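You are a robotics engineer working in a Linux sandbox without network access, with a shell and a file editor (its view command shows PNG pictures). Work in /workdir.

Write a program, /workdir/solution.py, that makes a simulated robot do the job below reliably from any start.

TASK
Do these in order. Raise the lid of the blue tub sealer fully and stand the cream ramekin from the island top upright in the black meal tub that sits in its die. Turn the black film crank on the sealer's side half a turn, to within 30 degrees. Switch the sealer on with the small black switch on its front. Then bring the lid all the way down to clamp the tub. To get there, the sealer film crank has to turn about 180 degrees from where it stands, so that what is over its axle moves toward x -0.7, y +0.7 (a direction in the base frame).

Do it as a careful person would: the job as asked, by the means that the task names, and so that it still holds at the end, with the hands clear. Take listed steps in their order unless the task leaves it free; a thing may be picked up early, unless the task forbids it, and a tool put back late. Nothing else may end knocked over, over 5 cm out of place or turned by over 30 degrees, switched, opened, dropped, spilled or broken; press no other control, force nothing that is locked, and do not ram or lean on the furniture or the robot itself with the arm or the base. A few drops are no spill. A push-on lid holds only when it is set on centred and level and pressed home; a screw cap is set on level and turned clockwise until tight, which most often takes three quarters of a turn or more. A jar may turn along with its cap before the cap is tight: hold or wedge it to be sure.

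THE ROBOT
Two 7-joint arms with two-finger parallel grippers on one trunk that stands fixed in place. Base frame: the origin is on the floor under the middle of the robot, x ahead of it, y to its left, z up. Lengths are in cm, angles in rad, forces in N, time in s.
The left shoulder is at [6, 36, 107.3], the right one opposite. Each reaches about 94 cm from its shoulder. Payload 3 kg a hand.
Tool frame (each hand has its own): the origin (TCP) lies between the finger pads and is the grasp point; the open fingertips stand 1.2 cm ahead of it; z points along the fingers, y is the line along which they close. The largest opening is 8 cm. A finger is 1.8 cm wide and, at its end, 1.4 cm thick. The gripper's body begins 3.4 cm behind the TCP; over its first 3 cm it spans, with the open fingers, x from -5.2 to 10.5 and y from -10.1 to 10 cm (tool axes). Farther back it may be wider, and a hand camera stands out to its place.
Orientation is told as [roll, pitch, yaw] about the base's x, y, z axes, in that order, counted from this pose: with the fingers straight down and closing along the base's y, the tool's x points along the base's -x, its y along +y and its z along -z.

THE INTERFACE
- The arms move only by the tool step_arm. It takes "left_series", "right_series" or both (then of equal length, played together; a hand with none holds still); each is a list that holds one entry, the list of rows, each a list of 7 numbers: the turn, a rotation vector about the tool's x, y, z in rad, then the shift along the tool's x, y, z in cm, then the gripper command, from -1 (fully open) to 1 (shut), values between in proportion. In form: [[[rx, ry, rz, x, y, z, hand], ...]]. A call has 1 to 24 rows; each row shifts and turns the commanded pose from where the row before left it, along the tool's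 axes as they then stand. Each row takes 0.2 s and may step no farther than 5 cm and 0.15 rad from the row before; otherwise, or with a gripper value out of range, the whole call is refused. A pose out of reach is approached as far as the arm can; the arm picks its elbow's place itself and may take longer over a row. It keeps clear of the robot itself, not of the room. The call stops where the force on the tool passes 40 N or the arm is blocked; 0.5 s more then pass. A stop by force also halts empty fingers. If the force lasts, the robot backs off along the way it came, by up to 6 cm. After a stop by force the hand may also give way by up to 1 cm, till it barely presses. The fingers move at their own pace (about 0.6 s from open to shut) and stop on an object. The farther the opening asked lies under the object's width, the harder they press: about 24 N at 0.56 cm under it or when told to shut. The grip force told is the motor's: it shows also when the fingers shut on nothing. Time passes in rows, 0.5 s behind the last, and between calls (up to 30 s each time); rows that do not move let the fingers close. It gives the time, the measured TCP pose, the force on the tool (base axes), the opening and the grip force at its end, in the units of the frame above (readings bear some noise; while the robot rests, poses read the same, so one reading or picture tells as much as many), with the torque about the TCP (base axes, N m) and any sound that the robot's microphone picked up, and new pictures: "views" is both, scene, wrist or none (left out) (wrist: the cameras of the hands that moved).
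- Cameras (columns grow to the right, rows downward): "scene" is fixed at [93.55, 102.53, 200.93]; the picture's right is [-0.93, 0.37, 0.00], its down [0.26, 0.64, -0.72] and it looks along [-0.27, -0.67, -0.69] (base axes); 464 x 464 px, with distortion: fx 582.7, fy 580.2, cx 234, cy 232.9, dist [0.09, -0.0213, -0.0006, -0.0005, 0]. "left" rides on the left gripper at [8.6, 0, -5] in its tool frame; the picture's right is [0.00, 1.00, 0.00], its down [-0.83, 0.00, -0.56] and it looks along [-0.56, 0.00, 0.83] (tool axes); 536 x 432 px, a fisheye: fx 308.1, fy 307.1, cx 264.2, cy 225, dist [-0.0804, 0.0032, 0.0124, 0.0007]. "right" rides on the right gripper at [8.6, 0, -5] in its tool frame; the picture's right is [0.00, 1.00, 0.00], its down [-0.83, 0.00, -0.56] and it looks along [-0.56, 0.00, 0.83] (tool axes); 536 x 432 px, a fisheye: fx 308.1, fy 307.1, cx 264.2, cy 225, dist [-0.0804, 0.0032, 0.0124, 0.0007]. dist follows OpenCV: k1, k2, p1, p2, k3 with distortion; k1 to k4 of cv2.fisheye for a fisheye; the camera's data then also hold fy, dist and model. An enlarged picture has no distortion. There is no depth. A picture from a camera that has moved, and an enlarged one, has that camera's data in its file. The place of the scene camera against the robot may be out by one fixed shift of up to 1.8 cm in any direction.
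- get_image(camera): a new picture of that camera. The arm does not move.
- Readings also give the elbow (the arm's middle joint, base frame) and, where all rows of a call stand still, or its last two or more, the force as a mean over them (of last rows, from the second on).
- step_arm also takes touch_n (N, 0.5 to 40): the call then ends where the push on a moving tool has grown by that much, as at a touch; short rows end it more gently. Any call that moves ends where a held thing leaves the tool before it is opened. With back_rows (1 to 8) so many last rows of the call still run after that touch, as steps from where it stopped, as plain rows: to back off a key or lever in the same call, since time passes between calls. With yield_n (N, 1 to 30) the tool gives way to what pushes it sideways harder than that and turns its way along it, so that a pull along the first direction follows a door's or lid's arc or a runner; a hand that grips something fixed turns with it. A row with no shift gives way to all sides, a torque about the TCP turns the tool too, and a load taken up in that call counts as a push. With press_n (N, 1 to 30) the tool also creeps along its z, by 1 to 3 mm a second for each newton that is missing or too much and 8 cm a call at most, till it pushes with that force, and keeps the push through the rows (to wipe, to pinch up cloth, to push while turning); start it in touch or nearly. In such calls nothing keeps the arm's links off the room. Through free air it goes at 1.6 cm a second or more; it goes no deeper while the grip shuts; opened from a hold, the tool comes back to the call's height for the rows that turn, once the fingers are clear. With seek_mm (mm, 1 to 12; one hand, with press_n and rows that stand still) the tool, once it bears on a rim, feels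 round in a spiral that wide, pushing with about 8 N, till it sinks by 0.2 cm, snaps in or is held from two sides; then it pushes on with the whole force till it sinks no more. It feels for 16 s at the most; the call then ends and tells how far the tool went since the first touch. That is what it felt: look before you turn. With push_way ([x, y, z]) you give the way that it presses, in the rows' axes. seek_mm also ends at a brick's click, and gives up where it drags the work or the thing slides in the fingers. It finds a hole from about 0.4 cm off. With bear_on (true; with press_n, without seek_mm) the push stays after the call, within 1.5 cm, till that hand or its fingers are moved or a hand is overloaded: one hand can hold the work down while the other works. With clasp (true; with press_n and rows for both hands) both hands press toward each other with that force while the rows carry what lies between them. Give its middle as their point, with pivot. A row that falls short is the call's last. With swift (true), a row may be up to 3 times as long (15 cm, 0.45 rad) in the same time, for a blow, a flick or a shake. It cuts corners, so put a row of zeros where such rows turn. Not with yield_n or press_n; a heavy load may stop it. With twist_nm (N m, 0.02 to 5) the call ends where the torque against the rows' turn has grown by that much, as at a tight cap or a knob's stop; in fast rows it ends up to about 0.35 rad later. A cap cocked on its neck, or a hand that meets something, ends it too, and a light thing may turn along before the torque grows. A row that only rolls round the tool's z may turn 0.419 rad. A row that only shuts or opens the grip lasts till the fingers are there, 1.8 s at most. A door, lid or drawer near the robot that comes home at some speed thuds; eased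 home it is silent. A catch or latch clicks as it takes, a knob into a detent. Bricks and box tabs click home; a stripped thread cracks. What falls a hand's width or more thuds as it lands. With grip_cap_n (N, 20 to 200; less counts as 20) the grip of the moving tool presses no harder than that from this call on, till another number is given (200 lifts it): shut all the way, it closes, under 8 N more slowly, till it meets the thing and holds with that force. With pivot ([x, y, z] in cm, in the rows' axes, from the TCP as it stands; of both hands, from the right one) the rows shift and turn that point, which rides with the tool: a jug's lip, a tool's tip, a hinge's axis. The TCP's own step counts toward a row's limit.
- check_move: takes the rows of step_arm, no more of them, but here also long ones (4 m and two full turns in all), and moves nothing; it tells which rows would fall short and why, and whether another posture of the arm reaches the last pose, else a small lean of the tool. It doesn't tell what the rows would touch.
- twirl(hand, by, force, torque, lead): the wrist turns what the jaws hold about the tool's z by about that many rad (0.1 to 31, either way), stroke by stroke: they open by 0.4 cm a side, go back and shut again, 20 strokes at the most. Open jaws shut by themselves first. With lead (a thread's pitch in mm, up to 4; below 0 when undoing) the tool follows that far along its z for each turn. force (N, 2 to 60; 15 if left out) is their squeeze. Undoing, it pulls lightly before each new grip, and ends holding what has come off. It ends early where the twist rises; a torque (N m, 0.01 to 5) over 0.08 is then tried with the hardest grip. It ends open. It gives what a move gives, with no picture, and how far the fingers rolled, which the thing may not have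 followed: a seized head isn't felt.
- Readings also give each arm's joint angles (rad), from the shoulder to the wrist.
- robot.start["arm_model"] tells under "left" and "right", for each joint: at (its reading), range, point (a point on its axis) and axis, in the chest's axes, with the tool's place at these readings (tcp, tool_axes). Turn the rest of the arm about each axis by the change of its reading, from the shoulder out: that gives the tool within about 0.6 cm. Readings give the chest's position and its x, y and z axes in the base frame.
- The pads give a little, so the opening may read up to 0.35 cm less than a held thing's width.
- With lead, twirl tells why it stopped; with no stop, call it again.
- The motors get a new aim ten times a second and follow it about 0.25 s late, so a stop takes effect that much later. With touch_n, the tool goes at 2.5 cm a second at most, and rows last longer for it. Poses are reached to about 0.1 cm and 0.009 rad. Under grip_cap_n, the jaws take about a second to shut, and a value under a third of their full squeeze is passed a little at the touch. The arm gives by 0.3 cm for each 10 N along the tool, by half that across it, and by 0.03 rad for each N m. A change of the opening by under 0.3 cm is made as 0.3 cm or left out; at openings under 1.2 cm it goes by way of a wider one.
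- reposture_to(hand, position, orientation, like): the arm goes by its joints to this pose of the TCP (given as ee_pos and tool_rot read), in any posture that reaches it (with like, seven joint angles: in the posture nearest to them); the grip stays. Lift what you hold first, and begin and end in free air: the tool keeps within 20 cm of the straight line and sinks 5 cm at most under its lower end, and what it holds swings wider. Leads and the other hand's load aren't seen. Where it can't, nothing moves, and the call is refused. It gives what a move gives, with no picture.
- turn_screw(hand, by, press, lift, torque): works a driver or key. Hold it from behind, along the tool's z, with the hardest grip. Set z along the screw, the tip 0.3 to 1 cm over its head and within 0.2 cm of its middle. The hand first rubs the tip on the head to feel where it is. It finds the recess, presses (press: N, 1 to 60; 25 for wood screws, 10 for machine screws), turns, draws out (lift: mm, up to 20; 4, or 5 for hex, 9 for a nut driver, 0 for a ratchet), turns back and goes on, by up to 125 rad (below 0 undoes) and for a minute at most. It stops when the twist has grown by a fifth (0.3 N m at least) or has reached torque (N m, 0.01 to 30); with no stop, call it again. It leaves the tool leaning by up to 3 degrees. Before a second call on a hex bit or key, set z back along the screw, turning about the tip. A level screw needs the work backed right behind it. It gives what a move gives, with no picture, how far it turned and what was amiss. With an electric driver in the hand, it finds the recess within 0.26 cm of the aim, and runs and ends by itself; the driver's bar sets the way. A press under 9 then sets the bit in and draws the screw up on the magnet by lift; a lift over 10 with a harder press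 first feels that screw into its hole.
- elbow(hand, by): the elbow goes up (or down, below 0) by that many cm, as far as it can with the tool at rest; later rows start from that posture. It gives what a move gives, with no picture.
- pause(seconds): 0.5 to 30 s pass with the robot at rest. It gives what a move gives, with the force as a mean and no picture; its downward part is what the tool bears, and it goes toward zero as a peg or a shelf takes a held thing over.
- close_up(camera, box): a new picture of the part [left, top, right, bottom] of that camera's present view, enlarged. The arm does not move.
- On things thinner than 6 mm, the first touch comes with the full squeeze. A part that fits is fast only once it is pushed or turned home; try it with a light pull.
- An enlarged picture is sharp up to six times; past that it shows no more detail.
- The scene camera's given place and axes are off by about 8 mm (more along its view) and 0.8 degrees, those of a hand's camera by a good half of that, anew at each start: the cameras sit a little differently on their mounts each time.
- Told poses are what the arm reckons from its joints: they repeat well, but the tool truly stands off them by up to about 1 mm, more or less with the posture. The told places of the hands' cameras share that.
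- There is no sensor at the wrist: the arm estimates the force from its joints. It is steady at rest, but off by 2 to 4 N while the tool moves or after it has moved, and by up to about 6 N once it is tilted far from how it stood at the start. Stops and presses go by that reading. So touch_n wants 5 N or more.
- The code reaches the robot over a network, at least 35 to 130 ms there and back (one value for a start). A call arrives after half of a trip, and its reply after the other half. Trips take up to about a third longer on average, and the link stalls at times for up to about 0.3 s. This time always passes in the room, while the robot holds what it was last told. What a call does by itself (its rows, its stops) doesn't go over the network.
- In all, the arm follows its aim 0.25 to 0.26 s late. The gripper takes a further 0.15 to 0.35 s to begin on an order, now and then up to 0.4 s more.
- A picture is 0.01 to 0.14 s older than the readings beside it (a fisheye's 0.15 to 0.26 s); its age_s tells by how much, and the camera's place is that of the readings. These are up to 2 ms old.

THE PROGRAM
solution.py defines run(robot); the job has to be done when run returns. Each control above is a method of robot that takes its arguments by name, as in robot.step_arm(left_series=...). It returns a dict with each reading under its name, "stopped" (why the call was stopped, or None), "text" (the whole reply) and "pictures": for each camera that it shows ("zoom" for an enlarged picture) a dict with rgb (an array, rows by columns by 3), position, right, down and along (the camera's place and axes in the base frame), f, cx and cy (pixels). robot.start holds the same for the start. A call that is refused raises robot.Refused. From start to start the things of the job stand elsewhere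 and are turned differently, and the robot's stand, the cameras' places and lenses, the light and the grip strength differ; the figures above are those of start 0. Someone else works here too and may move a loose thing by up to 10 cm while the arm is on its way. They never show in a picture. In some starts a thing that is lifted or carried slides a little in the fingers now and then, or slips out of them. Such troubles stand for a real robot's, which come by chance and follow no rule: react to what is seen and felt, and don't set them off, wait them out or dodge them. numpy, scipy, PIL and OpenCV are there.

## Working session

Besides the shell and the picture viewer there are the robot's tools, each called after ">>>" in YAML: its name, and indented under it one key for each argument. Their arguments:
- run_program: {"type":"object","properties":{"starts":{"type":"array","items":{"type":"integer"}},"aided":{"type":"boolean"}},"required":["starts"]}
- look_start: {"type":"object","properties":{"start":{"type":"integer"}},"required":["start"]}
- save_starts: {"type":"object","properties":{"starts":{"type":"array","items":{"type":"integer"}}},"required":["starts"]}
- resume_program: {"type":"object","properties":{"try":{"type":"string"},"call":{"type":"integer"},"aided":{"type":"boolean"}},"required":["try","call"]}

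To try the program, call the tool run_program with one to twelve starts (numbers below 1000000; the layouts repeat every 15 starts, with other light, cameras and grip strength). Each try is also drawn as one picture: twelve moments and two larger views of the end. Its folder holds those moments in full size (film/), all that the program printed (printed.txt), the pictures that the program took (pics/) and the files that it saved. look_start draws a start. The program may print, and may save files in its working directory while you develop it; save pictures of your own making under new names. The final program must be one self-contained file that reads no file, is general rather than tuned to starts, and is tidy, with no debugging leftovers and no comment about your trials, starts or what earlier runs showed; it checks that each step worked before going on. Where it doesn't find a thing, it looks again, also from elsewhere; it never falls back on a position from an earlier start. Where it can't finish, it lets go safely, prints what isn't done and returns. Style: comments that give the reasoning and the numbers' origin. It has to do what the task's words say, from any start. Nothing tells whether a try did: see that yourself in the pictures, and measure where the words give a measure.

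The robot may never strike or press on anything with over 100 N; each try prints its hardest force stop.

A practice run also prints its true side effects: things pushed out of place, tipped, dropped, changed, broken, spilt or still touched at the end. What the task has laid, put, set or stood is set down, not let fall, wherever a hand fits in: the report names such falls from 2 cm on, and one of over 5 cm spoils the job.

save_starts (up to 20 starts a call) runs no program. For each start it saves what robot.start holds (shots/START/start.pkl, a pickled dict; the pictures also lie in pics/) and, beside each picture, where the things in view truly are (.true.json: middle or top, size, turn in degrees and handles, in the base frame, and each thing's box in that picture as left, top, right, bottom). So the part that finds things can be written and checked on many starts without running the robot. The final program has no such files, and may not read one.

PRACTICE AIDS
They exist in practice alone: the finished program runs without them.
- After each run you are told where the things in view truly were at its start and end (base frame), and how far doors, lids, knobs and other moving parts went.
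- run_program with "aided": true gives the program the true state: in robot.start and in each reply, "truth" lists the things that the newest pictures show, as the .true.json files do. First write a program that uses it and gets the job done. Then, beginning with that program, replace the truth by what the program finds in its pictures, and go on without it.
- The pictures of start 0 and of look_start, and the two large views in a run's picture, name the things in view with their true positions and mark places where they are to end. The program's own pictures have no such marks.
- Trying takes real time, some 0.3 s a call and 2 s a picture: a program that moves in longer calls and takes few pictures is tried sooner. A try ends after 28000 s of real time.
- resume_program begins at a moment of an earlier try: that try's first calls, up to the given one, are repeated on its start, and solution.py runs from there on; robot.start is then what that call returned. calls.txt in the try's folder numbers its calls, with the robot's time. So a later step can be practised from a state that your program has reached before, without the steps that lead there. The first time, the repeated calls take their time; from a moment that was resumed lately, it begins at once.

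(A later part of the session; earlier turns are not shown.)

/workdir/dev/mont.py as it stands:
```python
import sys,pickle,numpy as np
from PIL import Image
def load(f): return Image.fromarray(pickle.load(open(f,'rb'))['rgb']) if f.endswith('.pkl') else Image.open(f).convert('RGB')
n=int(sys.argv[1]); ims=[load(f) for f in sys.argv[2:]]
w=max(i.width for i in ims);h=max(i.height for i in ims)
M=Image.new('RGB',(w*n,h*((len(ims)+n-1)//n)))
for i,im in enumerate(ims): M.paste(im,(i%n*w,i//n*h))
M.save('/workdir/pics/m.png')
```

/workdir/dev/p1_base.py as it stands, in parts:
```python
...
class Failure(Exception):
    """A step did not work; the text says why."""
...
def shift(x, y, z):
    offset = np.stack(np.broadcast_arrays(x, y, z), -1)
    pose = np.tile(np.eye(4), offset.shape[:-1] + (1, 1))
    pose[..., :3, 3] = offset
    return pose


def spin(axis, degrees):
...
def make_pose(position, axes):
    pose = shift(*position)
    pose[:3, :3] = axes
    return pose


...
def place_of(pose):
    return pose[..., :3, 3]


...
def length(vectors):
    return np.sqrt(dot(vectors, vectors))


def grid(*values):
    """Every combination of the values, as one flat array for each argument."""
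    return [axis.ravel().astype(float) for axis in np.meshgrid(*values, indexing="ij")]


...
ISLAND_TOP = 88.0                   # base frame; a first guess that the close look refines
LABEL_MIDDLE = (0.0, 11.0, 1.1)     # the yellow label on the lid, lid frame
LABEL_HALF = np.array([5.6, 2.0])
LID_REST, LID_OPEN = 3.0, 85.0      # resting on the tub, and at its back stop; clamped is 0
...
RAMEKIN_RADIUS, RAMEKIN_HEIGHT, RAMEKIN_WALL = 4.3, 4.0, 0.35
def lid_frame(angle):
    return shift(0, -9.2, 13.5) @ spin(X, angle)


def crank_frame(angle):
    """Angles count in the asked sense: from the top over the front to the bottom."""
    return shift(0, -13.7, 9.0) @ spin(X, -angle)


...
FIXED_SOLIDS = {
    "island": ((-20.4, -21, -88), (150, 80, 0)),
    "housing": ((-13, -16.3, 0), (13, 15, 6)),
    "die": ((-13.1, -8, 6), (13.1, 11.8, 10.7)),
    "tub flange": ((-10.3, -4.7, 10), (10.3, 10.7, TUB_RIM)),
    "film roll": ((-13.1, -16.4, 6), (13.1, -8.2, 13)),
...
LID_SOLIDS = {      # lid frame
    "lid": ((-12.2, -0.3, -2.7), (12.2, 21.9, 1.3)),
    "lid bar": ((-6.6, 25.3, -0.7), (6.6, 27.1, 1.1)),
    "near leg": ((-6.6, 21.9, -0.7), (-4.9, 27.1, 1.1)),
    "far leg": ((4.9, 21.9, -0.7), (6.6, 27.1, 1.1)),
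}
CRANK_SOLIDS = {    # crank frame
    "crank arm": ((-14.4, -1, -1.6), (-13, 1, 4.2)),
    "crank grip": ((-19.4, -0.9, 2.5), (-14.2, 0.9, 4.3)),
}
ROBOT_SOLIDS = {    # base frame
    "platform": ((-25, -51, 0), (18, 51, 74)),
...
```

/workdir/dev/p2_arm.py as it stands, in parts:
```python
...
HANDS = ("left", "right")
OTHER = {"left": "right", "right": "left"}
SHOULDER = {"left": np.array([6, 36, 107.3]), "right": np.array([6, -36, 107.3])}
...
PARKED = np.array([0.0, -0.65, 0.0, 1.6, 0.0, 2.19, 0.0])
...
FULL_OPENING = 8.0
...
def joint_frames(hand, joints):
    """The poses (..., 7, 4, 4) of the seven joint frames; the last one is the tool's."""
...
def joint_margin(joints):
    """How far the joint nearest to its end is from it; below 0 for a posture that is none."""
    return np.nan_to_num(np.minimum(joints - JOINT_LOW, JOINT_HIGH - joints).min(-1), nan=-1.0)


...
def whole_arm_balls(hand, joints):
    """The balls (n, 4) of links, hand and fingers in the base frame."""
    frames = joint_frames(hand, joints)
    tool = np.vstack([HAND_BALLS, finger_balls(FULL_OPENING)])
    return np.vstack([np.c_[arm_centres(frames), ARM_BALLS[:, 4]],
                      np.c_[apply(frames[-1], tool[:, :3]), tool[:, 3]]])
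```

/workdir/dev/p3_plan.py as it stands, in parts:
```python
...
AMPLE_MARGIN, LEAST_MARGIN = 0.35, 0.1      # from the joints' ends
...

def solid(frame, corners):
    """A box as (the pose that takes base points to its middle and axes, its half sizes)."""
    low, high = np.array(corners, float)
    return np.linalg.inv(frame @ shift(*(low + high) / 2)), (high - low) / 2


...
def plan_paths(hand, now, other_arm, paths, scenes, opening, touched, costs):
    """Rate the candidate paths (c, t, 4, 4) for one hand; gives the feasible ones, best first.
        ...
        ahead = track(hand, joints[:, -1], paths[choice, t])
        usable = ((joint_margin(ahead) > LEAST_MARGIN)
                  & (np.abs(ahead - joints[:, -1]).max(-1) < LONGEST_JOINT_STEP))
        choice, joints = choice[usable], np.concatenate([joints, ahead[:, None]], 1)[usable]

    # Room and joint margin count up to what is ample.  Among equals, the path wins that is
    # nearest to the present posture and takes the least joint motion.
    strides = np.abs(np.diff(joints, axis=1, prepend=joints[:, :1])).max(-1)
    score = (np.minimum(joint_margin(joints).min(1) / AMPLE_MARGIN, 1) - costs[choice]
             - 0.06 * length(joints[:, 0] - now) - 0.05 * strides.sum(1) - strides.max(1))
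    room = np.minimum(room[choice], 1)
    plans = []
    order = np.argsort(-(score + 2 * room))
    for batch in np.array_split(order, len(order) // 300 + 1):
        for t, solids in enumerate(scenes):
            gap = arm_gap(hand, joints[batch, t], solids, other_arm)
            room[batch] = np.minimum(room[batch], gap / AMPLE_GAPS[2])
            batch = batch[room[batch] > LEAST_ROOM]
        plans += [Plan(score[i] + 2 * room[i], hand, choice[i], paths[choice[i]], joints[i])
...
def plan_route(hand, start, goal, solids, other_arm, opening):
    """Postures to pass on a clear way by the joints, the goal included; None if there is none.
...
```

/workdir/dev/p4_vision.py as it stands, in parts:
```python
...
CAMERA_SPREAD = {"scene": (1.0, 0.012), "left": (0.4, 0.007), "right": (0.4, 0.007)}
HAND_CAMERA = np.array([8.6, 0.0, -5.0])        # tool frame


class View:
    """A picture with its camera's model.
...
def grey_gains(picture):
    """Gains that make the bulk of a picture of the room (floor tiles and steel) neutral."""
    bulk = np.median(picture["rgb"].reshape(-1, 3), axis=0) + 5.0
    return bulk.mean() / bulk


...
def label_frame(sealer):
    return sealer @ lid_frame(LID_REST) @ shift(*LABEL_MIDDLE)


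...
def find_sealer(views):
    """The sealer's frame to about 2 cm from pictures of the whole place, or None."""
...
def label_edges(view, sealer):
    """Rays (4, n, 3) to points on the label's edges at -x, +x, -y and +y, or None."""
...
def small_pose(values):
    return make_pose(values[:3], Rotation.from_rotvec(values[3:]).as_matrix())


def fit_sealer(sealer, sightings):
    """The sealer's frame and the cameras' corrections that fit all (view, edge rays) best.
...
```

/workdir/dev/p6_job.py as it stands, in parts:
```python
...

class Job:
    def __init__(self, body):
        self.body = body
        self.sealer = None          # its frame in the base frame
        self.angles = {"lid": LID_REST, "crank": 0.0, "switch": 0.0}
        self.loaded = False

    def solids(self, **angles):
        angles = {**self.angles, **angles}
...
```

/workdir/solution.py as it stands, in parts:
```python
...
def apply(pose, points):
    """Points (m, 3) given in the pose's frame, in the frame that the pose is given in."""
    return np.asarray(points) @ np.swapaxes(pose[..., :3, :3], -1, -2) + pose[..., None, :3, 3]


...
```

```bash
cd /workdir/dev; cat > p5_body.py <<'E'


# --------------------------------------------------------------------------------------
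# The robot's controls, in terms of poses.
# --------------------------------------------------------------------------------------

FINGERS_DOWN = spin(Y, 180)     # the pose that the told orientations count from
ROWS_PER_CALL = 24


def roll_pitch_yaw(pose):
    """A tool pose's orientation as it is told; this order stays exact at a pitch of 90 degrees."""
    axes = pose @ FINGERS_DOWN
    yaw = np.arctan2(axes[Y, X], axes[X, X])
    axes = spin(Z, -np.degrees(yaw)) @ axes
    return [np.arctan2(-axes[Y, Z], axes[Y, Y]), np.arctan2(-axes[Z, X], axes[X, X]), yaw]


def turn_between(first, last):
    """The rotation vector that turns one pose into another, in the axes of the first."""
    return Rotation.from_matrix(first[:3, :3].T @ last[..., :3, :3]).as_rotvec()


class Body:
    def __init__(self, robot):
        self.robot = robot
        self.readings = dict(robot.start)
        self.clicks = 0                                         # heard so far
        # What was last asked for.  Rows count from that pose; under load the tool lags it.
        self.opening = dict.fromkeys(HANDS, FULL_OPENING)
        self.aim = {hand: self.tool(hand) for hand in HANDS}

    def call(self, control, **arguments):
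        reply = getattr(self.robot, control)(**arguments)
        self.readings.update(reply)
        self.clicks += sum("heard" in line and "click" in line for line in reply["text"].splitlines())
        return reply

    def tool(self, hand):
        axes = Rotation.from_euler("xyz", self.readings[hand + "_tool_rot"]).as_matrix()
        return make_pose(self.readings[hand + "_ee_pos"], axes) @ FINGERS_DOWN

    def joints(self, hand):
        return np.array(self.readings[hand + "_joint angles"])

    def force(self, hand):
        return np.array(self.readings[hand + "_ft_force"])

    def width(self, hand):
        return self.readings[hand + "_grip_width"]

    def row(self, hand, turn=(0, 0, 0), offset=(0, 0, 0)):
        return [float(value) for value in (*turn, *offset, 1 - 2 * self.opening[hand] / FULL_OPENING)]

    def rows(self, hand, poses, pace, turn_pace):
        """Rows through the poses, each at most pace cm and turn_pace rad long."""
        rows = []
        for here, goal in zip([self.aim[hand], *poses], poses):
            turn, offset = turn_between(here, goal), place_of(goal) - place_of(here)
            count = int(max(length(offset) / pace, length(turn) / turn_pace)) + 1
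            axes = here[:3, :3]
            for _ in range(count):
                rows.append(self.row(hand, turn / count, axes.T @ offset / count))
                axes = axes @ Rotation.from_rotvec(turn / count).as_matrix()
        return rows

    def follow(self, hand, poses, pace=2.5, **options):
        """Move through the poses; gives why the move was stopped, or None."""
        # A row may be 5 cm and 0.15 rad long; shorter ones keep a grip calm.
        rows = self.rows(hand, poses, pace, 0.1)
        for first in range(0, len(rows), ROWS_PER_CALL):
            series = {hand + "_series": [rows[first:first + ROWS_PER_CALL]]}
            stopped = self.call("step_arm", views="none", **series, **options)["stopped"]
            if stopped:
                self.aim[hand] = self.tool(hand)
                return stopped
        self.aim[hand] = poses[-1]
        return None

    def can_follow(self, hand, poses):
        """Whether the robot itself finds the poses within reach from the present posture."""
        some = np.linspace(0, len(poses) - 1, min(len(poses), ROWS_PER_CALL)).astype(int)
        rows = self.rows(hand, poses[some], np.inf, np.inf)
        return "short" not in self.call("check_move", **{hand + "_series": [rows]})["text"]

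    def grip(self, hand, opening):
        """Drive the fingers to an opening, 0 for a firm grip; gives the width they stop at."""
        if opening != self.opening[hand]:
            self.opening[hand] = opening
            self.call("step_arm", views="none", **{hand + "_series": [[self.row(hand)]]})
        return self.width(hand)

    def travel(self, hand, route):
        """Go by the joints through the postures; tells whether the last one was reached."""
        for goal in route:
            start = self.joints(hand)
            # Short legs hold the arm to the straight way in joint space that was checked.
            legs = int(np.abs(goal - start).max() / 0.8) + 1
            for joints in np.linspace(start, goal, legs + 1)[1:]:
                pose = joint_frames(hand, joints)[-1]
                try:
                    reply = self.call("reposture_to", hand=hand, position=place_of(pose).tolist(),
                                      orientation=roll_pitch_yaw(pose), like=joints.tolist())
                except self.robot.Refused:
                    return False
                self.aim[hand] = self.tool(hand)
                if reply["stopped"] or np.abs(self.joints(hand) - joints).max() > 0.25:
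                    return False
        return True

    def picture(self, camera):
        return self.call("get_image", camera=camera)["pictures"][camera]
E
python3 - <<'E'
s=open('p3_plan.py').read()
s=s.replace('''def solid(frame, corners):
    """A box as (the pose that takes base points to its middle and axes, its half sizes)."""
    low, high = np.array(corners, float)
    return np.linalg.inv(frame @ shift(*(low + high) / 2)), (high - low) / 2
''','''def solid(frame, corners, swell=0.0):
    """A box as (the pose that takes base points to its middle and axes, its half sizes)."""
    low, high = np.array(corners, float)
    return np.linalg.inv(frame @ shift(*(low + high) / 2)), (high - low) / 2 + swell
''')
s=s.replace('''    score = (np.minimum(joint_margin(joints).min(1) / AMPLE_MARGIN, 1) - costs[choice]
             - 0.06 * length(joints[:, 0] - now) - 0.05 * strides.sum(1) - strides.max(1))
''','''    cramp = np.maximum(1 - joint_margin(joints).min(1) / AMPLE_MARGIN, 0)
    score = (1 - 2 * cramp**2 - costs[choice] - 0.06 * length(joints[:, 0] - now)
             - 0.05 * strides.sum(1) - strides.max(1))
''')
open('p3_plan.py','w').write(s)
s=open('p6_job.py').read()
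a=s.index('class Job')
open('old_job.py','w').write(s)
E
cat > p6_pilot.py <<'E'


# --------------------------------------------------------------------------------------
# The pilot keeps what is known of the room, takes the arms safely through it and looks.
# --------------------------------------------------------------------------------------

# A hand's line of sight, tool frame: from its camera, 14 degrees off the picture's middle
# toward the side that the fingers do not hide.
SIGHT = shift(*HAND_CAMERA) @ spin(Y, -20)


class Pilot:
    def __init__(self, body):
        self.body = body
        self.sealer = None          # its frame in the base frame
        self.doubt = 3.0            # how far that frame may be off
        self.angles = {"lid": LID_REST, "crank": 0.0, "switch": 0.0}
        self.loaded = False         # whether the ramekin has left the island
        self.first_pictures = body.readings["pictures"]
        self.gains = {camera: grey_gains(picture) for camera, picture in self.first_pictures.items()}
        self.corrections = dict.fromkeys(CAMERAS, np.eye(4))

    def solids(self, **angles):
        """The room as it is now, or as it will be with the parts at the given angles."""
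        solids = {name: solid(np.eye(4), box) for name, box in ROBOT_SOLIDS.items()}
        if self.sealer is None:
            return {**solids, "unknown": solid(np.eye(4), UNKNOWN_ROOM)}
        angles = {**self.angles, **angles}
        groups = [(np.eye(4), FIXED_SOLIDS), (np.eye(4), {} if self.loaded else RAMEKIN_SOLIDS),
                  (lid_frame(angles["lid"]), LID_SOLIDS), (crank_frame(angles["crank"]), CRANK_SOLIDS)]
        return {**solids, **{name: solid(self.sealer @ frame, box, self.doubt)
                             for frame, boxes in groups for name, box in boxes.items()}}

    def parking(self, hand):
        """The folded posture, turned so that the hand keeps away from sealer and other arm."""
        options = np.tile(PARKED, (7, 1))
        options[:, 0] = np.linspace(-0.9, 0.9, 7)
        places = place_of(joint_frames(hand, options)[:, -1])
        away = 2 * length(places - place_of(self.sealer)) + length(places - SHOULDER[OTHER[hand]])
        return options[np.argmax(away)]

    def travel(self, hand, goal):
        """Go to a posture on a clear way; tells whether it was reached."""
        for _ in range(3):
            other = whole_arm_balls(OTHER[hand], self.body.joints(OTHER[hand]))
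            route = plan_route(hand, self.body.joints(hand), goal, self.solids(), other,
                               self.body.opening[hand])
            if route is None:
                return False
            if self.body.travel(hand, route):
                return True
        return False

    def park(self, hand):
        goal = self.parking(hand)
        return np.abs(self.body.joints(hand) - goal).max() < 0.15 or self.travel(hand, goal)

    def plan(self, paths, scenes, opening, touched, costs, hands=HANDS):
        """The plans for either arm to follow one of the paths while the other is parked."""
        plans = []
        for hand in hands:
            other = whole_arm_balls(OTHER[hand], self.parking(OTHER[hand]))
            plans += plan_paths(hand, self.body.joints(hand), other, paths, scenes, opening,
                                touched, costs)
        return sorted(plans, key=lambda plan: -plan.score)

    def begin(self, plans, opening):
        """Go to the start of the best plan that the robot itself agrees with; gives that plan."""
        for _ in range(5):
            if not plans:
                break
            plan = plans[0]
            if (self.park(OTHER[plan.hand]) and self.travel(plan.hand, plan.joints[0])
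                    and self.body.can_follow(plan.hand, plan.path)):
                self.body.grip(plan.hand, opening)
                return plan
            plans = [other for other in plans if other.hand != plan.hand
                     or np.abs(other.joints - plan.joints).max() > 0.4]
        raise Failure("found no clear way for either arm")

    def view(self, camera, picture=None):
        return View(camera, picture or self.body.picture(camera), self.corrections[camera],
                    self.gains[camera])

    def look(self, target, distance, tilts, unlike=(), hands=HANDS):
        """A hand's view of a frame's origin, from a side that is tilted from the frame's z.

        It differs from the views in unlike as much as it can, in direction and in roll.
        """
        side, tilt, roll = grid(range(0, 360, 45), tilts, range(0, 360, 30))
        poses = (target @ spin(Z, side) @ spin(Y, tilt) @ shift(0, 0, distance) @ spin(X, 180)
                 @ spin(Z, roll) @ np.linalg.inv(SIGHT))
        sights = poses @ SIGHT
        costs = tilt / 200
        for view in unlike:
            earlier = view.told @ np.linalg.inv(HAND_CAMERA_AXES) @ SIGHT
            costs = costs + np.exp(-length(turn_between(earlier, sights)) ** 2 / 3)
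            costs = costs + np.exp(-(length(place_of(sights) - place_of(earlier)) / distance) ** 2 / 0.3)
        plans = self.plan(poses[:, None], [self.solids()], FULL_OPENING, (), costs, hands)
        return self.view(self.begin(plans, FULL_OPENING).hand)
E
python3 - <<'E'
s=open('/workdir/dev/p4_vision.py').read()
s=s.replace('''HAND_CAMERA = np.array([8.6, 0.0, -5.0])        # tool frame
''','''CAMERAS = tuple(CAMERA_SPREAD)
HAND_CAMERA = np.array([8.6, 0.0, -5.0])        # tool frame
HAND_CAMERA_AXES = shift(*HAND_CAMERA) @ spin(Y, -34) @ spin(Z, 90)
''')
open('/workdir/dev/p4_vision.py','w').write(s)
s=open('/workdir/dev/p1_base.py').read()
s=s.replace('''ROBOT_SOLIDS = {''','''RAMEKIN_SOLIDS = {"ramekin": ((-20.4, 15, 0), (40, 80, RAMEKIN_HEIGHT))}     # wherever it is moved
UNKNOWN_ROOM = ((20, -200, 0), (200, 200, 120))     # base frame, until the sealer is found
ROBOT_SOLIDS = {''')
open('/workdir/dev/p1_base.py','w').write(s)
E
cat > e5.py <<'E'
import pickle
def sealer_of(t):
    u=np.array(t['axis'],float); u/=np.linalg.norm(u); v=np.cross([0,0,1],u)
    o=np.array(t['pivot'])+9.2*v; o[2]-=13.5
    return make_pose(o,np.c_[u,v,[0,0,1]])
def run(robot):
    body=Body(robot); pilot=Pilot(body); T={t['name']:t for t in robot.start['truth']}; S=sealer_of(T['sealer lid'])
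    def err(F):
        D=np.linalg.inv(S)@F; return np.round(np.r_[D[:3,3],np.degrees(np.arctan2(D[1,0],D[0,0]))],2)
    views=[pilot.view(c,p) for c,p in pilot.first_pictures.items()]
    pilot.sealer=find_sealer(views); print('coarse',err(pilot.sealer))
    close=[]; pics=[(c,p) for c,p in pilot.first_pictures.items()]; hands=HANDS
    for i in range(5):
        v=pilot.look(label_frame(pilot.sealer),26,(10,25,40),close,hands); close.append(v); hands=[v.camera]
        pics.append((v.camera,body.readings['pictures'][v.camera]))
        sight=[(w,label_edges(w,pilot.sealer)) for w in close]; sight=[s for s in sight if s[1] is not None]
        if sight:
            pilot.sealer,corr,mis=fit_sealer(pilot.sealer,sight); print(i,v.camera,len(sight),err(pilot.sealer),round(mis,3),body.readings['t'])
    pickle.dump((S,pics),open('pics.pkl','wb'))
E
cat p1_base.py p2_arm.py p3_plan.py p4_vision.py p5_body.py p6_pilot.py e5.py > ../solution.py; python3 - <<'E'
import sys; sys.path.insert(0,'/workdir')
import solution as s, pickle, numpy as np
st=pickle.load(open('/workdir/shots/0/start.pkl','rb'))
class R: start=st
b=s.Body(R); p=s.Pilot(b); v=p.view('left',st['pictures']['left'])
print(np.round(np.linalg.inv(b.tool('left'))@v.told,3)); print(np.round(s.HAND_CAMERA_AXES,3)); print(st.keys())
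E
```

```text
[[-1.00e-03 -8.26e-01 -5.63e-01  8.70e+00]
 [ 1.00e+00 -1.00e-03  1.00e-03  1.30e-02]
 [-1.00e-03 -5.63e-01  8.26e-01 -4.98e+00]
 [ 0.00e+00  0.00e+00  0.00e+00  1.00e+00]]
[[ 0.    -0.829 -0.559  8.6  ]
 [ 1.     0.     0.     0.   ]
 [ 0.    -0.559  0.829 -5.   ]
 [ 0.     0.     0.     1.   ]]
dict_keys(['stopped', 'text', 't', 'left_ee_pos', 'left_tool_rot', 'left_ft_force', 'left_ft_torque', 'left_grip_width', 'left_grip_force', 'left_joint angles', 'left_elbow', 'right_ee_pos', 'right_tool_rot', 'right_ft_force', 'right_ft_torque', 'right_grip_width', 'right_grip_force', 'right_joint angles', 'right_elbow', 'chest position', 'chest axes', 'pictures', 'arm_model'])
```

>>> run_program:
  starts: [0,4,13,1,9,12]
  aided: true

```text
start 0: the program ran to its end; ended at 45 s after 34 calls; force stops 0; side effects: none; picture: runs/009_start0/film.png
truly, at the start (base frame, cm): sealer lid middle [83.9, 23.6, 101.6], turned to 3.0 degrees (shut 0.0, open 85.0); ramekin middle [68.0, 31.6, 90.0], turned 170.0 degrees; sealer film crank middle [94.6, 11.6, 97.2], turned to -0.0 degrees (shut 0.0, open 360.0); tub sealer power switch middle [81.0, 40.6, 90.9], turned to -0.0 degrees (shut 0.0, open 50.0)
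truly, at the end (base frame, cm): sealer lid middle [83.9, 23.6, 101.6], turned to 3.0 degrees (shut 0.0, open 85.0); ramekin middle [68.0, 31.6, 90.0], turned 170.0 degrees; sealer film crank middle [94.6, 11.6, 97.2], turned to -0.0 degrees (shut 0.0, open 360.0); tub sealer power switch middle [81.0, 40.6, 90.9], turned to -0.0 degrees (shut 0.0, open 50.0); label printer print button middle [101.3, 40.8, 94.5], slid to -0.0 (shut 0.0, open 0.5); sponge middle [90.9, 43.5, 89.8]; label printer plug middle [117.2, 31.2, 107.5], turned -135.0 degrees
truly, parts that move: sealer lid turns from 0 (shut) to 85 (open) degrees: 3 at the start, 3 to 3 on the way, 3 at the end; sealer film crank turns from 0 (shut) to 360 (open) degrees: -0 at the start, -0 to -0 on the way, -0 at the end; tub sealer power switch turns from 0 (shut) to 50 (open) degrees: -0 at the start, -0 to -0 on the way, -0 at the end; label printer print button slides from 0 (shut) to 5 (open) mm: -0 at the start, -0 to -0 on the way, -0 at the end; printer roll cover turns from 0 (shut) to 95 (open) degrees: -0 at the start, -0 to -0 on the way, -0 at the end; spray bottle trigger turns from 0 (shut) to 20 (open) degrees: -0 at the start, -0 to -0 on the way, -0 at the end; thermometer switch slides from 0 (shut) to 12 (open) mm: 0 at the start, 0 to 0 on the way, 0 at the end; label printer power switch turns from 0 (shut) to 50 (open) degrees: -0 at the start, -0 to -0 on the way, -0 at the end
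coarse [ 2.83 -1.51  0.   -0.  ]
0 left 1 [ 0.02  0.17  0.05 -0.8 ] 0.023 10.9
1 left 2 [-0.02  0.28  0.08 -0.89] 0.023 19.9
2 left 3 [-0.05  0.24  0.21 -0.14] 0.045 25.6
3 left 4 [-0.11  0.26  0.48  0.17] 0.06 32.6
4 left 5 [-0.1   0.24  0.45  0.49] 0.076 44.4

start 4: the program ran to its end; ended at 29 s after 26 calls; force stops 0; side effects: none; picture: runs/009_start4/film.png
truly, at the start (base frame, cm): sealer lid middle [30.7, -69.7, 101.6], turned to 3.0 degrees (shut 0.0, open 85.0); ramekin middle [36.8, -42.3, 90.0], turned -135.0 degrees; sealer film crank middle [18.6, -80.4, 97.2], turned to -0.0 degrees (shut 0.0, open 360.0); tub sealer power switch middle [47.7, -66.8, 90.9], turned to -0.0 degrees (shut 0.0, open 50.0)
truly, at the end (base frame, cm): sealer lid middle [30.7, -69.7, 101.6], turned to 3.0 degrees (shut 0.0, open 85.0); ramekin middle [36.8, -42.3, 90.0], turned -135.0 degrees; sealer film crank middle [18.6, -80.4, 97.2], turned to -0.0 degrees (shut 0.0, open 360.0); tub sealer power switch middle [47.7, -66.8, 90.9], turned to -0.0 degrees (shut 0.0, open 50.0); probe thermometer middle [48.8, -54.0, 89.1], turned 135.0 degrees; thermometer switch middle [56.3, -61.5, 90.7], slid to 0.0 (shut 0.0, open 1.2); sponge middle [50.6, -76.8, 89.8]; label printer print button middle [47.9, -87.2, 94.5], slid to -0.0 (shut 0.0, open 0.5); spray bottle trigger middle [61.4, -93.4, 110.5], turned to -0.0 degrees (shut 0.0, open 20.0); label printer power switch middle [53.4, -92.3, 95.4], turned to -0.0 degrees (shut 0.0, open 50.0); printer roll cover middle [44.2, -95.8, 95.3], turned to -0.0 degrees (shut 0.0, open 95.0); label printer middle [48.3, -91.7, 91.0], turned 135.0 degrees
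truly, parts that move: sealer lid turns from 0 (shut) to 85 (open) degrees: 3 at the start, 3 to 3 on the way, 3 at the end; sealer film crank turns from 0 (shut) to 360 (open) degrees: -0 at the start, -0 to -0 on the way, -0 at the end; tub sealer power switch turns from 0 (shut) to 50 (open) degrees: -0 at the start, -0 to -0 on the way, -0 at the end; label printer print button slides from 0 (shut) to 5 (open) mm: -0 at the start, -0 to -0 on the way, -0 at the end; spray bottle trigger turns from 0 (shut) to 20 (open) degrees: -0 at the start, -0 to -0 on the way, -0 at the end; printer roll cover turns from 0 (shut) to 95 (open) degrees: -0 at the start, -0 to -0 on the way, -0 at the end; label printer power switch turns from 0 (shut) to 50 (open) degrees: -0 at the start, -0 to -0 on the way, -0 at the end; thermometer switch slides from 0 (shut) to 12 (open) mm: 0 at the start, 0 to 0 on the way, 0 at the end
coarse [0.25 0.14 0.   0.  ]
0 right 1 [ 0.38 -0.21 -0.59  0.16] 0.028 8.0
1 right 2 [-0.07  0.41 -0.53 -0.19] 0.028 15.1
2 right 3 [ 0.07  0.2   0.39 -0.  ] 0.065 18.6
3 right 4 [0.05 0.23 0.4  0.03] 0.073 24.7
4 right 5 [ 0.02  0.24  0.37 -0.16] 0.106 29.0

start 13: the program ran to its end; ended at 29 s after 25 calls; force stops 0; side effects: none; picture: runs/009_start13/film.png
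truly, at the start (base frame, cm): sealer lid middle [47.4, -16.0, 101.6], turned to 3.0 degrees (shut 0.0, open 85.0); ramekin middle [74.0, -0.5, 90.0], turned 61.0 degrees; sealer film crank middle [31.3, -15.1, 97.2], turned to -0.0 degrees (shut 0.0, open 360.0); tub sealer power switch middle [61.5, -26.0, 90.9], turned to -0.0 degrees (shut 0.0, open 50.0); spray bottle trigger middle [52.3, -54.5, 110.5], turned to -0.0 degrees (shut 0.0, open 20.0); label printer plug middle [29.2, -45.0, 107.5], turned 90.0 degrees
truly, at the end (base frame, cm): sealer lid middle [47.4, -16.0, 101.6], turned to 3.0 degrees (shut 0.0, open 85.0); ramekin middle [74.0, -0.5, 90.0], turned 61.0 degrees; sealer film crank middle [31.3, -15.1, 97.2], turned to -0.0 degrees (shut 0.0, open 360.0); tub sealer power switch middle [61.5, -26.0, 90.9], turned to -0.0 degrees (shut 0.0, open 50.0); label printer plug middle [29.2, -45.0, 107.5], turned 90.0 degrees; label printer print button middle [47.2, -40.5, 94.5], slid to -0.0 (shut 0.0, open 0.5); printer roll cover middle [38.5, -44.0, 95.3], turned to -0.0 degrees (shut 0.0, open 95.0); label printer cord middle [31.3, -44.5, 94.2]; sponge middle [56.5, -35.1, 89.8]; label printer middle [44.2, -44.0, 91.0], turned 90.0 degrees
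truly, parts that move: sealer lid turns from 0 (shut) to 85 (open) degrees: 3 at the start, 3 to 3 on the way, 3 at the end; sealer film crank turns from 0 (shut) to 360 (open) degrees: -0 at the start, -0 to -0 on the way, -0 at the end; tub sealer power switch turns from 0 (shut) to 50 (open) degrees: -0 at the start, -0 to -0 on the way, -0 at the end; spray bottle trigger turns from 0 (shut) to 20 (open) degrees: -0 at the start, -0 to -0 on the way, -0 at the end; label printer print button slides from 0 (shut) to 5 (open) mm: -0 at the start, -0 to -0 on the way, -0 at the end; printer roll cover turns from 0 (shut) to 95 (open) degrees: -0 at the start, -0 to -0 on the way, -0 at the end; label printer power switch turns from 0 (shut) to 50 (open) degrees: -0 at the start, -0 to -0 on the way, -0 at the end; fork drawer slides from 0 (shut) to 384 (open) mm: 0 at the start, 0 to 0 on the way, 0 at the end
coarse [-0.25  0.4   0.    0.  ]
0 right 1 [-0.27  0.26 -0.28 -0.25] 0.031 7.5
1 right 2 [ 0.06  0.46 -0.26 -0.03] 0.031 13.6
2 right 3 [-0.04  0.34  0.26 -0.01] 0.036 16.7
3 right 4 [-0.01  0.32  0.31 -0.09] 0.053 25.3
4 right 5 [-0.01  0.32  0.31 -0.07] 0.052 29.3

start 1: the program ran to its end; ended at 33 s after 27 calls; force stops 0; side effects: none; picture: runs/009_start1/film.png
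truly, at the start (base frame, cm): sealer lid middle [71.0, 2.4, 101.6], turned to 3.0 degrees (shut 0.0, open 85.0); ramekin middle [59.7, 31.3, 90.0], turned 3.0 degrees; sealer film crank middle [70.0, -13.7, 97.2], turned to -0.0 degrees (shut 0.0, open 360.0); tub sealer power switch middle [81.0, 16.4, 90.9], turned to -0.0 degrees (shut 0.0, open 50.0)
truly, at the end (base frame, cm): sealer lid middle [71.0, 2.4, 101.6], turned to 3.0 degrees (shut 0.0, open 85.0); ramekin middle [59.7, 31.3, 90.0], turned 3.0 degrees; sealer film crank middle [70.0, -13.7, 97.2], turned to -0.0 degrees (shut 0.0, open 360.0); tub sealer power switch middle [81.0, 16.4, 90.9], turned to -0.0 degrees (shut 0.0, open 50.0); label printer plug middle [100.0, -15.8, 107.5], turned 180.0 degrees; label printer print button middle [95.5, 2.2, 94.5], slid to -0.0 (shut 0.0, open 0.5); printer roll cover middle [99.0, -6.5, 95.3], turned to -0.0 degrees (shut 0.0, open 95.0); label printer cord middle [99.5, -13.8, 94.2]; sponge middle [90.1, 11.5, 89.8]; label printer middle [99.0, -0.8, 91.0], turned 180.0 degrees; label printer power switch middle [103.0, 2.5, 95.4], turned to -0.0 degrees (shut 0.0, open 50.0)
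truly, parts that move: sealer lid turns from 0 (shut) to 85 (open) degrees: 3 at the start, 3 to 3 on the way, 3 at the end; sealer film crank turns from 0 (shut) to 360 (open) degrees: -0 at the start, -0 to -0 on the way, -0 at the end; tub sealer power switch turns from 0 (shut) to 50 (open) degrees: -0 at the start, -0 to -0 on the way, -0 at the end; label printer print button slides from 0 (shut) to 5 (open) mm: -0 at the start, -0 to -0 on the way, -0 at the end; printer roll cover turns from 0 (shut) to 95 (open) degrees: -0 at the start, -0 to -0 on the way, -0 at the end; spray bottle trigger turns from 0 (shut) to 20 (open) degrees: -0 at the start, -0 to -0 on the way, -0 at the end; label printer power switch turns from 0 (shut) to 50 (open) degrees: -0 at the start, -0 to -0 on the way, -0 at the end
coarse [-0.25 -0.1   0.    0.  ]
0 right 1 [-0.12  0.33  0.1  -0.16] 0.024 6.7
1 right 2 [ 0.03  0.2   0.08 -0.25] 0.024 14.1
2 right 3 [-0.    0.05  0.44 -0.33] 0.026 18.0
3 right 4 [ 0.03  0.04  0.37 -0.66] 0.06 24.2
4 right 5 [ 0.03  0.02  0.34 -0.37] 0.089 32.8

start 9: the program ran to its end; ended at 38 s after 31 calls; force stops 0; side effects: none; picture: runs/009_start9/film.png
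truly, at the start (base frame, cm): sealer lid middle [76.8, 23.6, 101.6], turned to 3.0 degrees (shut 0.0, open 85.0); ramekin middle [30.3, 48.9, 90.0], turned -45.0 degrees; sealer film crank middle [87.5, 11.6, 97.2], turned to -0.0 degrees (shut 0.0, open 360.0); tub sealer power switch middle [73.9, 40.6, 90.9], turned to -0.0 degrees (shut 0.0, open 50.0)
truly, at the end (base frame, cm): sealer lid middle [76.8, 23.6, 101.6], turned to 3.0 degrees (shut 0.0, open 85.0); ramekin middle [30.3, 48.9, 90.0], turned -45.0 degrees; sealer film crank middle [87.5, 11.6, 97.2], turned to -0.0 degrees (shut 0.0, open 360.0); tub sealer power switch middle [73.9, 40.6, 90.9], turned to -0.0 degrees (shut 0.0, open 50.0); label printer print button middle [94.3, 40.8, 94.5], slid to -0.0 (shut 0.0, open 0.5); sponge middle [83.8, 43.5, 89.8]; spray bottle trigger middle [100.5, 54.3, 110.5], turned to -0.0 degrees (shut 0.0, open 20.0); label printer plug middle [110.2, 31.2, 107.5], turned -135.0 degrees; printer roll cover middle [102.9, 37.1, 95.3], turned to -0.0 degrees (shut 0.0, open 95.0); label printer power switch middle [99.4, 46.3, 95.4], turned to -0.0 degrees (shut 0.0, open 50.0); label printer middle [98.8, 41.2, 91.0], turned -135.0 degrees; spray bottle middle [97.9, 56.9, 101.5], turned 135.0 degrees; label printer cord middle [108.4, 32.4, 94.2]
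truly, parts that move: sealer lid turns from 0 (shut) to 85 (open) degrees: 3 at the start, 3 to 3 on the way, 3 at the end; sealer film crank turns from 0 (shut) to 360 (open) degrees: -0 at the start, -0 to -0 on the way, -0 at the end; tub sealer power switch turns from 0 (shut) to 50 (open) degrees: -0 at the start, -0 to -0 on the way, -0 at the end; label printer print button slides from 0 (shut) to 5 (open) mm: -0 at the start, -0 to -0 on the way, -0 at the end; printer roll cover turns from 0 (shut) to 95 (open) degrees: -0 at the start, -0 to -0 on the way, -0 at the end; label printer power switch turns from 0 (shut) to 50 (open) degrees: -0 at the start, -0 to -0 on the way, -0 at the end; spray bottle trigger turns from 0 (shut) to 20 (open) degrees: -0 at the start, -0 to -0 on the way, -0 at the end
coarse [-0.19 -0.43  0.   -0.  ]
0 left 1 [-0.1   0.27 -0.02 -0.1 ] 0.022 9.7
1 left 2 [ 0.19  0.14  0.1  -0.31] 0.027 17.7
2 left 3 [0.09 0.15 0.43 0.02] 0.031 22.4
3 left 4 [0.09 0.14 0.42 0.05] 0.029 32.7
4 left 5 [0.09 0.12 0.44 0.05] 0.046 37.5

start 12: the program ran to its end; ended at 32 s after 28 calls; force stops 0; side effects: none; picture: runs/009_start12/film.png
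truly, at the start (base frame, cm): sealer lid middle [71.0, -22.6, 101.6], turned to 3.0 degrees (shut 0.0, open 85.0); ramekin middle [76.2, 9.0, 90.0], turned 96.0 degrees; sealer film crank middle [70.1, -38.7, 97.2], turned to -0.0 degrees (shut 0.0, open 360.0); tub sealer power switch middle [81.0, -8.5, 90.9], turned to -0.0 degrees (shut 0.0, open 50.0)
truly, at the end (base frame, cm): sealer lid middle [71.0, -22.6, 101.6], turned to 3.0 degrees (shut 0.0, open 85.0); ramekin middle [76.2, 9.0, 90.0], turned 96.0 degrees; sealer film crank middle [70.1, -38.7, 97.2], turned to -0.0 degrees (shut 0.0, open 360.0); tub sealer power switch middle [81.0, -8.5, 90.9], turned to -0.0 degrees (shut 0.0, open 50.0); label printer plug middle [100.0, -40.8, 107.5], turned -180.0 degrees; label printer cord middle [99.5, -38.7, 94.2]; printer roll cover middle [99.0, -31.5, 95.3], turned to -0.0 degrees (shut 0.0, open 95.0); label printer print button middle [95.5, -22.8, 94.5], slid to -0.0 (shut 0.0, open 0.5); label printer middle [99.0, -25.8, 91.0], turned 180.0 degrees; sponge middle [90.1, -13.5, 89.8]; label printer power switch middle [103.0, -22.5, 95.4], turned to -0.0 degrees (shut 0.0, open 50.0); spray bottle trigger middle [109.5, -17.7, 110.5], turned to -0.0 degrees (shut 0.0, open 20.0)
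truly, parts that move: sealer lid turns from 0 (shut) to 85 (open) degrees: 3 at the start, 3 to 3 on the way, 3 at the end; sealer film crank turns from 0 (shut) to 360 (open) degrees: -0 at the start, -0 to -0 on the way, -0 at the end; tub sealer power switch turns from 0 (shut) to 50 (open) degrees: -0 at the start, -0 to -0 on the way, -0 at the end; label printer print button slides from 0 (shut) to 5 (open) mm: -0 at the start, -0 to -0 on the way, -0 at the end; printer roll cover turns from 0 (shut) to 95 (open) degrees: -0 at the start, -0 to -0 on the way, -0 at the end; spray bottle trigger turns from 0 (shut) to 20 (open) degrees: -0 at the start, -0 to -0 on the way, -0 at the end; label printer power switch turns from 0 (shut) to 50 (open) degrees: -0 at the start, -0 to -0 on the way, -0 at the end; thermometer switch slides from 0 (shut) to 12 (open) mm: 0 at the start, 0 to 0 on the way, 0 at the end
coarse [ 0.38 -0.23  0.    0.  ]
0 right 1 [ 0.51 -0.29 -0.31 -0.06] 0.026 7.6
1 right 2 [ 0.17 -0.26 -0.42 -0.07] 0.027 14.2
2 right 3 [ 0.08 -0.04  0.41 -0.37] 0.035 19.9
3 right 4 [ 0.06 -0.04  0.37 -0.17] 0.049 26.6
4 right 5 [ 0.07 -0.04  0.38 -0.25] 0.048 31.6
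```

```bash
cd /workdir; cat > dev/t_cal.py <<'E'
import sys,glob,pickle; sys.path.insert(0,'/workdir')
from solution import *
import solution as sol
data=[]
for f in sorted(glob.glob('/workdir/runs/009_*/pics.pkl')):
    S,pics=pickle.load(open(f,'rb')); g={c:grey_gains(p) for c,p in pics[:3]}
    views=[View(c,p,np.eye(4),g[c]) for c,p in pics]
    R=[label_edges(v,S) for v in views]
    print(f,[r is not None for r in R],[np.round(apply(np.linalg.inv(label_frame(S)),[place_of(v.told)])[0]).tolist() for v in views[3:]])
    data.append((S,[(v,r) for v,r in list(zip(views,R))[3:] if r is not None]))
def mis(p):
    lab=lid_frame(3)@shift(*p[:3])@spin(X,p[3]); wanted=np.outer(p[4:6],(-1,1)).reshape(4,1)
    out=[]
    for i,(S,sg) in enumerate(data):
        C=small_pose(p[6+6*i:12+6*i]*np.repeat((0.4,0.007),3))
        for v,rays in sg:
            cam=np.linalg.inv(S@lab)@v.told@C; ways=rays@cam[:3,:3].T
            pts=place_of(cam)-ways*(cam[Z,3]/ways[...,Z:]); out.append(np.vstack([pts[:2,:,X],pts[2:,:,Y]])-wanted)
    return np.array(out)
r=least_squares(lambda p:np.r_[mis(p).ravel()/0.15,p[6:]],np.r_[0,11,1.1,0,5.6,2,np.zeros(6*len(data))])
np.set_printoptions(suppress=True,linewidth=200,precision=2)
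print(r.x[:6]); print(r.x[6:].reshape(-1,6)); M=mis(r.x)
print(np.c_[M.mean(-1),M.std(-1)])
E
python3 dev/t_cal.py; python3 dev/mont.py 5 runs/009_start4/pics/0[0-9][1-9]_right.png runs/009_start4/pics/0[1-9]0_right.png runs/009_start0/pics/0[0-9][1-9]_left.png runs/009_start0/pics/0[1-9]0_left.png 2>&1 | tail -1; ls runs/009_start4/pics runs/009_start0/pics
```

```text
/workdir/runs/009_start0/pics.pkl [True, True, True, True, True, True, True, True] [[3.0, 3.0, 26.0], [-17.0, 0.0, 20.0], [0.0, 17.0, 20.0], [12.0, 12.0, 20.0], [-8.0, -7.0, 24.0]]
/workdir/runs/009_start1/pics.pkl [True, True, True, True, True, True, True, True] [[-5.0, -0.0, 26.0], [-0.0, -16.0, 20.0], [-12.0, 12.0, 20.0], [12.0, -12.0, 20.0], [-12.0, -12.0, 20.0]]
/workdir/runs/009_start12/pics.pkl [True, True, True, True, True, True, True, True] [[-3.0, -3.0, 26.0], [1.0, 16.0, 20.0], [12.0, -12.0, 20.0], [-16.0, 0.0, 20.0], [0.0, -17.0, 20.0]]
/workdir/runs/009_start13/pics.pkl [True, True, True, True, True, True, True, True] [[3.0, 4.0, 26.0], [-12.0, -11.0, 20.0], [17.0, 1.0, 20.0], [-12.0, 12.0, 20.0], [-0.0, -16.0, 20.0]]
/workdir/runs/009_start4/pics.pkl [True, True, False, True, True, True, True, True] [[-3.0, 3.0, 26.0], [12.0, -12.0, 19.0], [12.0, 12.0, 19.0], [-12.0, -11.0, 20.0], [-12.0, 12.0, 20.0]]
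/workdir/runs/009_start9/pics.pkl [True, True, True, True, True, True, True, True] [[-0.0, 4.0, 26.0], [-17.0, 0.0, 20.0], [12.0, 12.0, 20.0], [-12.0, -12.0, 20.0], [0.0, 17.0, 20.0]]
[ 0.03 11.16  1.44  0.04  5.45  1.99]
[[-0.25  0.13  1.    0.06 -0.   -2.18]
 [ 0.09 -0.06  1.06 -1.4  -0.02 -0.61]
 [ 0.11 -0.81 -0.52  0.39 -0.26  0.31]
 [-0.12  0.12 -0.4  -0.1   0.04 -0.8 ]
 [ 1.02 -0.09 -1.11 -0.7  -0.44 -0.44]
 [ 0.31 -0.77  0.65 -0.76  0.75  0.04]]
[[-0.06 -0.08  0.19  0.17  0.01  0.01  0.01  0.01]
 [-0.08 -0.08  0.1   0.07  0.    0.01  0.03  0.02]
 [-0.12 -0.13  0.05  0.03  0.01  0.01  0.01  0.01]
 [-0.13 -0.21 -0.01 -0.02  0.01  0.    0.01  0.01]
 [-0.08 -0.09  0.1   0.07  0.    0.01  0.01  0.02]
 [-0.04 -0.03 -0.11 -0.13  0.01  0.    0.01  0.  ]
 [-0.01  0.03  0.01  0.01  0.01  0.01  0.01  0.01]
 [ 0.02  0.05 -0.11 -0.1   0.    0.01  0.01  0.01]
 [ 0.05  0.03 -0.17 -0.19  0.01  0.01  0.    0.  ]
 [-0.02 -0.01 -0.19 -0.2   0.    0.01  0.    0.01]
 [ 0.07  0.1  -0.22 -0.22  0.    0.01  0.01  0.02]
 [ 0.05  0.08 -0.21 -0.18  0.01  0.    0.02  0.01]
 [ 0.03  0.06 -0.12 -0.1   0.02  0.01  0.02  0.02]
 [ 0.06  0.   -0.22 -0.22  0.    0.01  0.02  0.03]
 [ 0.08  0.1  -0.13 -0.11  0.01  0.01  0.02  0.02]
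 [-0.13 -0.09  0.19  0.21  0.    0.    0.    0.01]
 [-0.05 -0.09  0.14  0.12  0.01  0.01  0.    0.01]
 [ 0.06  0.03  0.17  0.18  0.02  0.    0.01  0.01]
 [-0.02 -0.01  0.19  0.21  0.    0.01  0.01  0.01]
 [-0.08 -0.03  0.06  0.15  0.01  0.02  0.02  0.02]
 [ 0.1   0.1   0.   -0.    0.01  0.01  0.01  0.01]
 [ 0.07  0.05  0.09  0.1   0.02  0.01  0.01  0.01]
 [-0.05 -0.06  0.14  0.13  0.    0.    0.01  0.01]
 [-0.02 -0.02  0.17  0.15  0.01  0.01  0.02  0.03]
 [-0.08 -0.06  0.08  0.09  0.    0.01  0.02  0.01]
 [ 0.1   0.08 -0.02 -0.04  0.01  0.    0.    0.01]
 [ 0.07  0.07  0.04  0.02  0.    0.01  0.02  0.01]
 [-0.   -0.01 -0.07 -0.07  0.01  0.01  0.01  0.01]
 [ 0.1   0.14 -0.01 -0.02  0.01  0.01  0.01  0.01]
 [ 0.1   0.09 -0.12 -0.12  0.01  0.01  0.02  0.01]]
FileNotFoundError: [Errno 2] No such file or directory: 'runs/009_start4/pics/0[1-9]0_right.png'
runs/009_start0/pics:
000_left.json
000_left.png
000_right.json
000_right.png
000_scene.json
000_scene.png
010_left.json
010_left.png
018_left.json
018_left.png
024_left.json
024_left.png
032_left.json
032_left.png
042_left.json
042_left.png

runs/009_start4/pics:
000_left.json
000_left.png
000_right.json
000_right.png
000_scene.json
000_scene.png
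007_right.json
007_right.png
014_right.json
014_right.png
019_right.json
019_right.png
026_right.json
026_right.png
031_right.json
031_right.png
```

```bash
cd /workdir; sed -i 's/^LABEL_MIDDLE = (0.0, 11.0, 1.1)     #/LABEL_MIDDLE = (0.0, 11.15, 1.45)   #/; s/^LABEL_HALF = np.array(\[5.6, 2.0\])/LABEL_HALF = np.array([5.45, 2.0])/' dev/p1_base.py; cd dev; cat p1_base.py p2_arm.py p3_plan.py p4_vision.py p5_body.py p6_pilot.py e5.py > ../solution.py; cat > t_fit.py <<'E'
import sys,glob,pickle; sys.path.insert(0,'/workdir')
from solution import *
np.set_printoptions(suppress=True,linewidth=200,precision=2)
for f in sorted(glob.glob('/workdir/runs/009_*/pics.pkl')):
    S,pics=pickle.load(open(f,'rb')); g={c:grey_gains(p) for c,p in pics[:3]}
    views=[View(c,p,np.eye(4),g[c]) for c,p in pics]
    sg=[(v,label_edges(v,S)) for v in views]
    def err(F):
        D=np.linalg.inv(S)@F; return np.r_[D[:3,3],np.degrees(np.arctan2(D[1,0],D[0,0]))]
    o=[]
    for sel in (sg[3:5],sg[3:6],sg[3:7],sg[3:8],sg[:6],sg[:7]):
        F,c,m=fit_sealer(S,[s for s in sel if s[1] is not None]); o.append(np.r_[err(F),m])
    print(f[-18:-9],*o)
E
python3 t_fit.py
```

```text
09_start0 [-0.16  0.19  0.16 -0.89  0.02] [-0.08  0.13  0.04 -0.18  0.04] [-0.1   0.13  0.12 -0.07  0.04] [-0.09  0.11  0.08  0.25  0.06] [-0.07  0.12  0.04  0.06  0.05] [-0.1   0.13  0.12  0.03  0.05]
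09_start1 [-0.02 -0.16  0.25 -0.3   0.02] [-0.   -0.09  0.08 -0.18  0.02] [ 0.04 -0.09  0.   -0.28  0.06] [ 0.03 -0.11 -0.03 -0.24  0.08] [-0.01 -0.09  0.08 -0.23  0.06] [ 0.04 -0.09 -0.   -0.13  0.06]
9_start12 [ 0.11 -0.23 -0.15 -0.07  0.01] [ 0.1  -0.17  0.03 -0.23  0.02] [ 0.08 -0.18 -0.   -0.1   0.04] [ 0.08 -0.17  0.01 -0.2   0.04] [ 0.09 -0.18  0.03 -0.06  0.08] [ 0.08 -0.18  0.    0.06  0.08]
9_start13 [-0.06  0.19 -0.07 -0.19  0.02] [-0.05  0.21 -0.12 -0.25  0.02] [-0.02  0.19 -0.06 -0.2   0.05] [-0.02  0.19 -0.06 -0.19  0.05] [-0.05  0.21 -0.11 -0.3   0.05] [-0.02  0.19 -0.07 -0.32  0.06]
09_start4 [ 0.06  0.13 -0.29 -0.05  0.02] [0.07 0.07 0.   0.03 0.06] [0.05 0.11 0.02 0.06 0.07] [ 0.03  0.11 -0.01 -0.04  0.1 ] [ 0.08  0.08 -0.    0.23  0.06] [0.06 0.11 0.01 0.25 0.07]
09_start9 [ 0.01  0.02  0.23 -0.3   0.02] [ 0.08  0.    0.05 -0.19  0.02] [ 0.08  0.    0.05 -0.33  0.02] [ 0.08 -0.02  0.07 -0.31  0.04] [0.09 0.01 0.06 0.14 0.07] [0.09 0.01 0.05 0.08 0.07]
```

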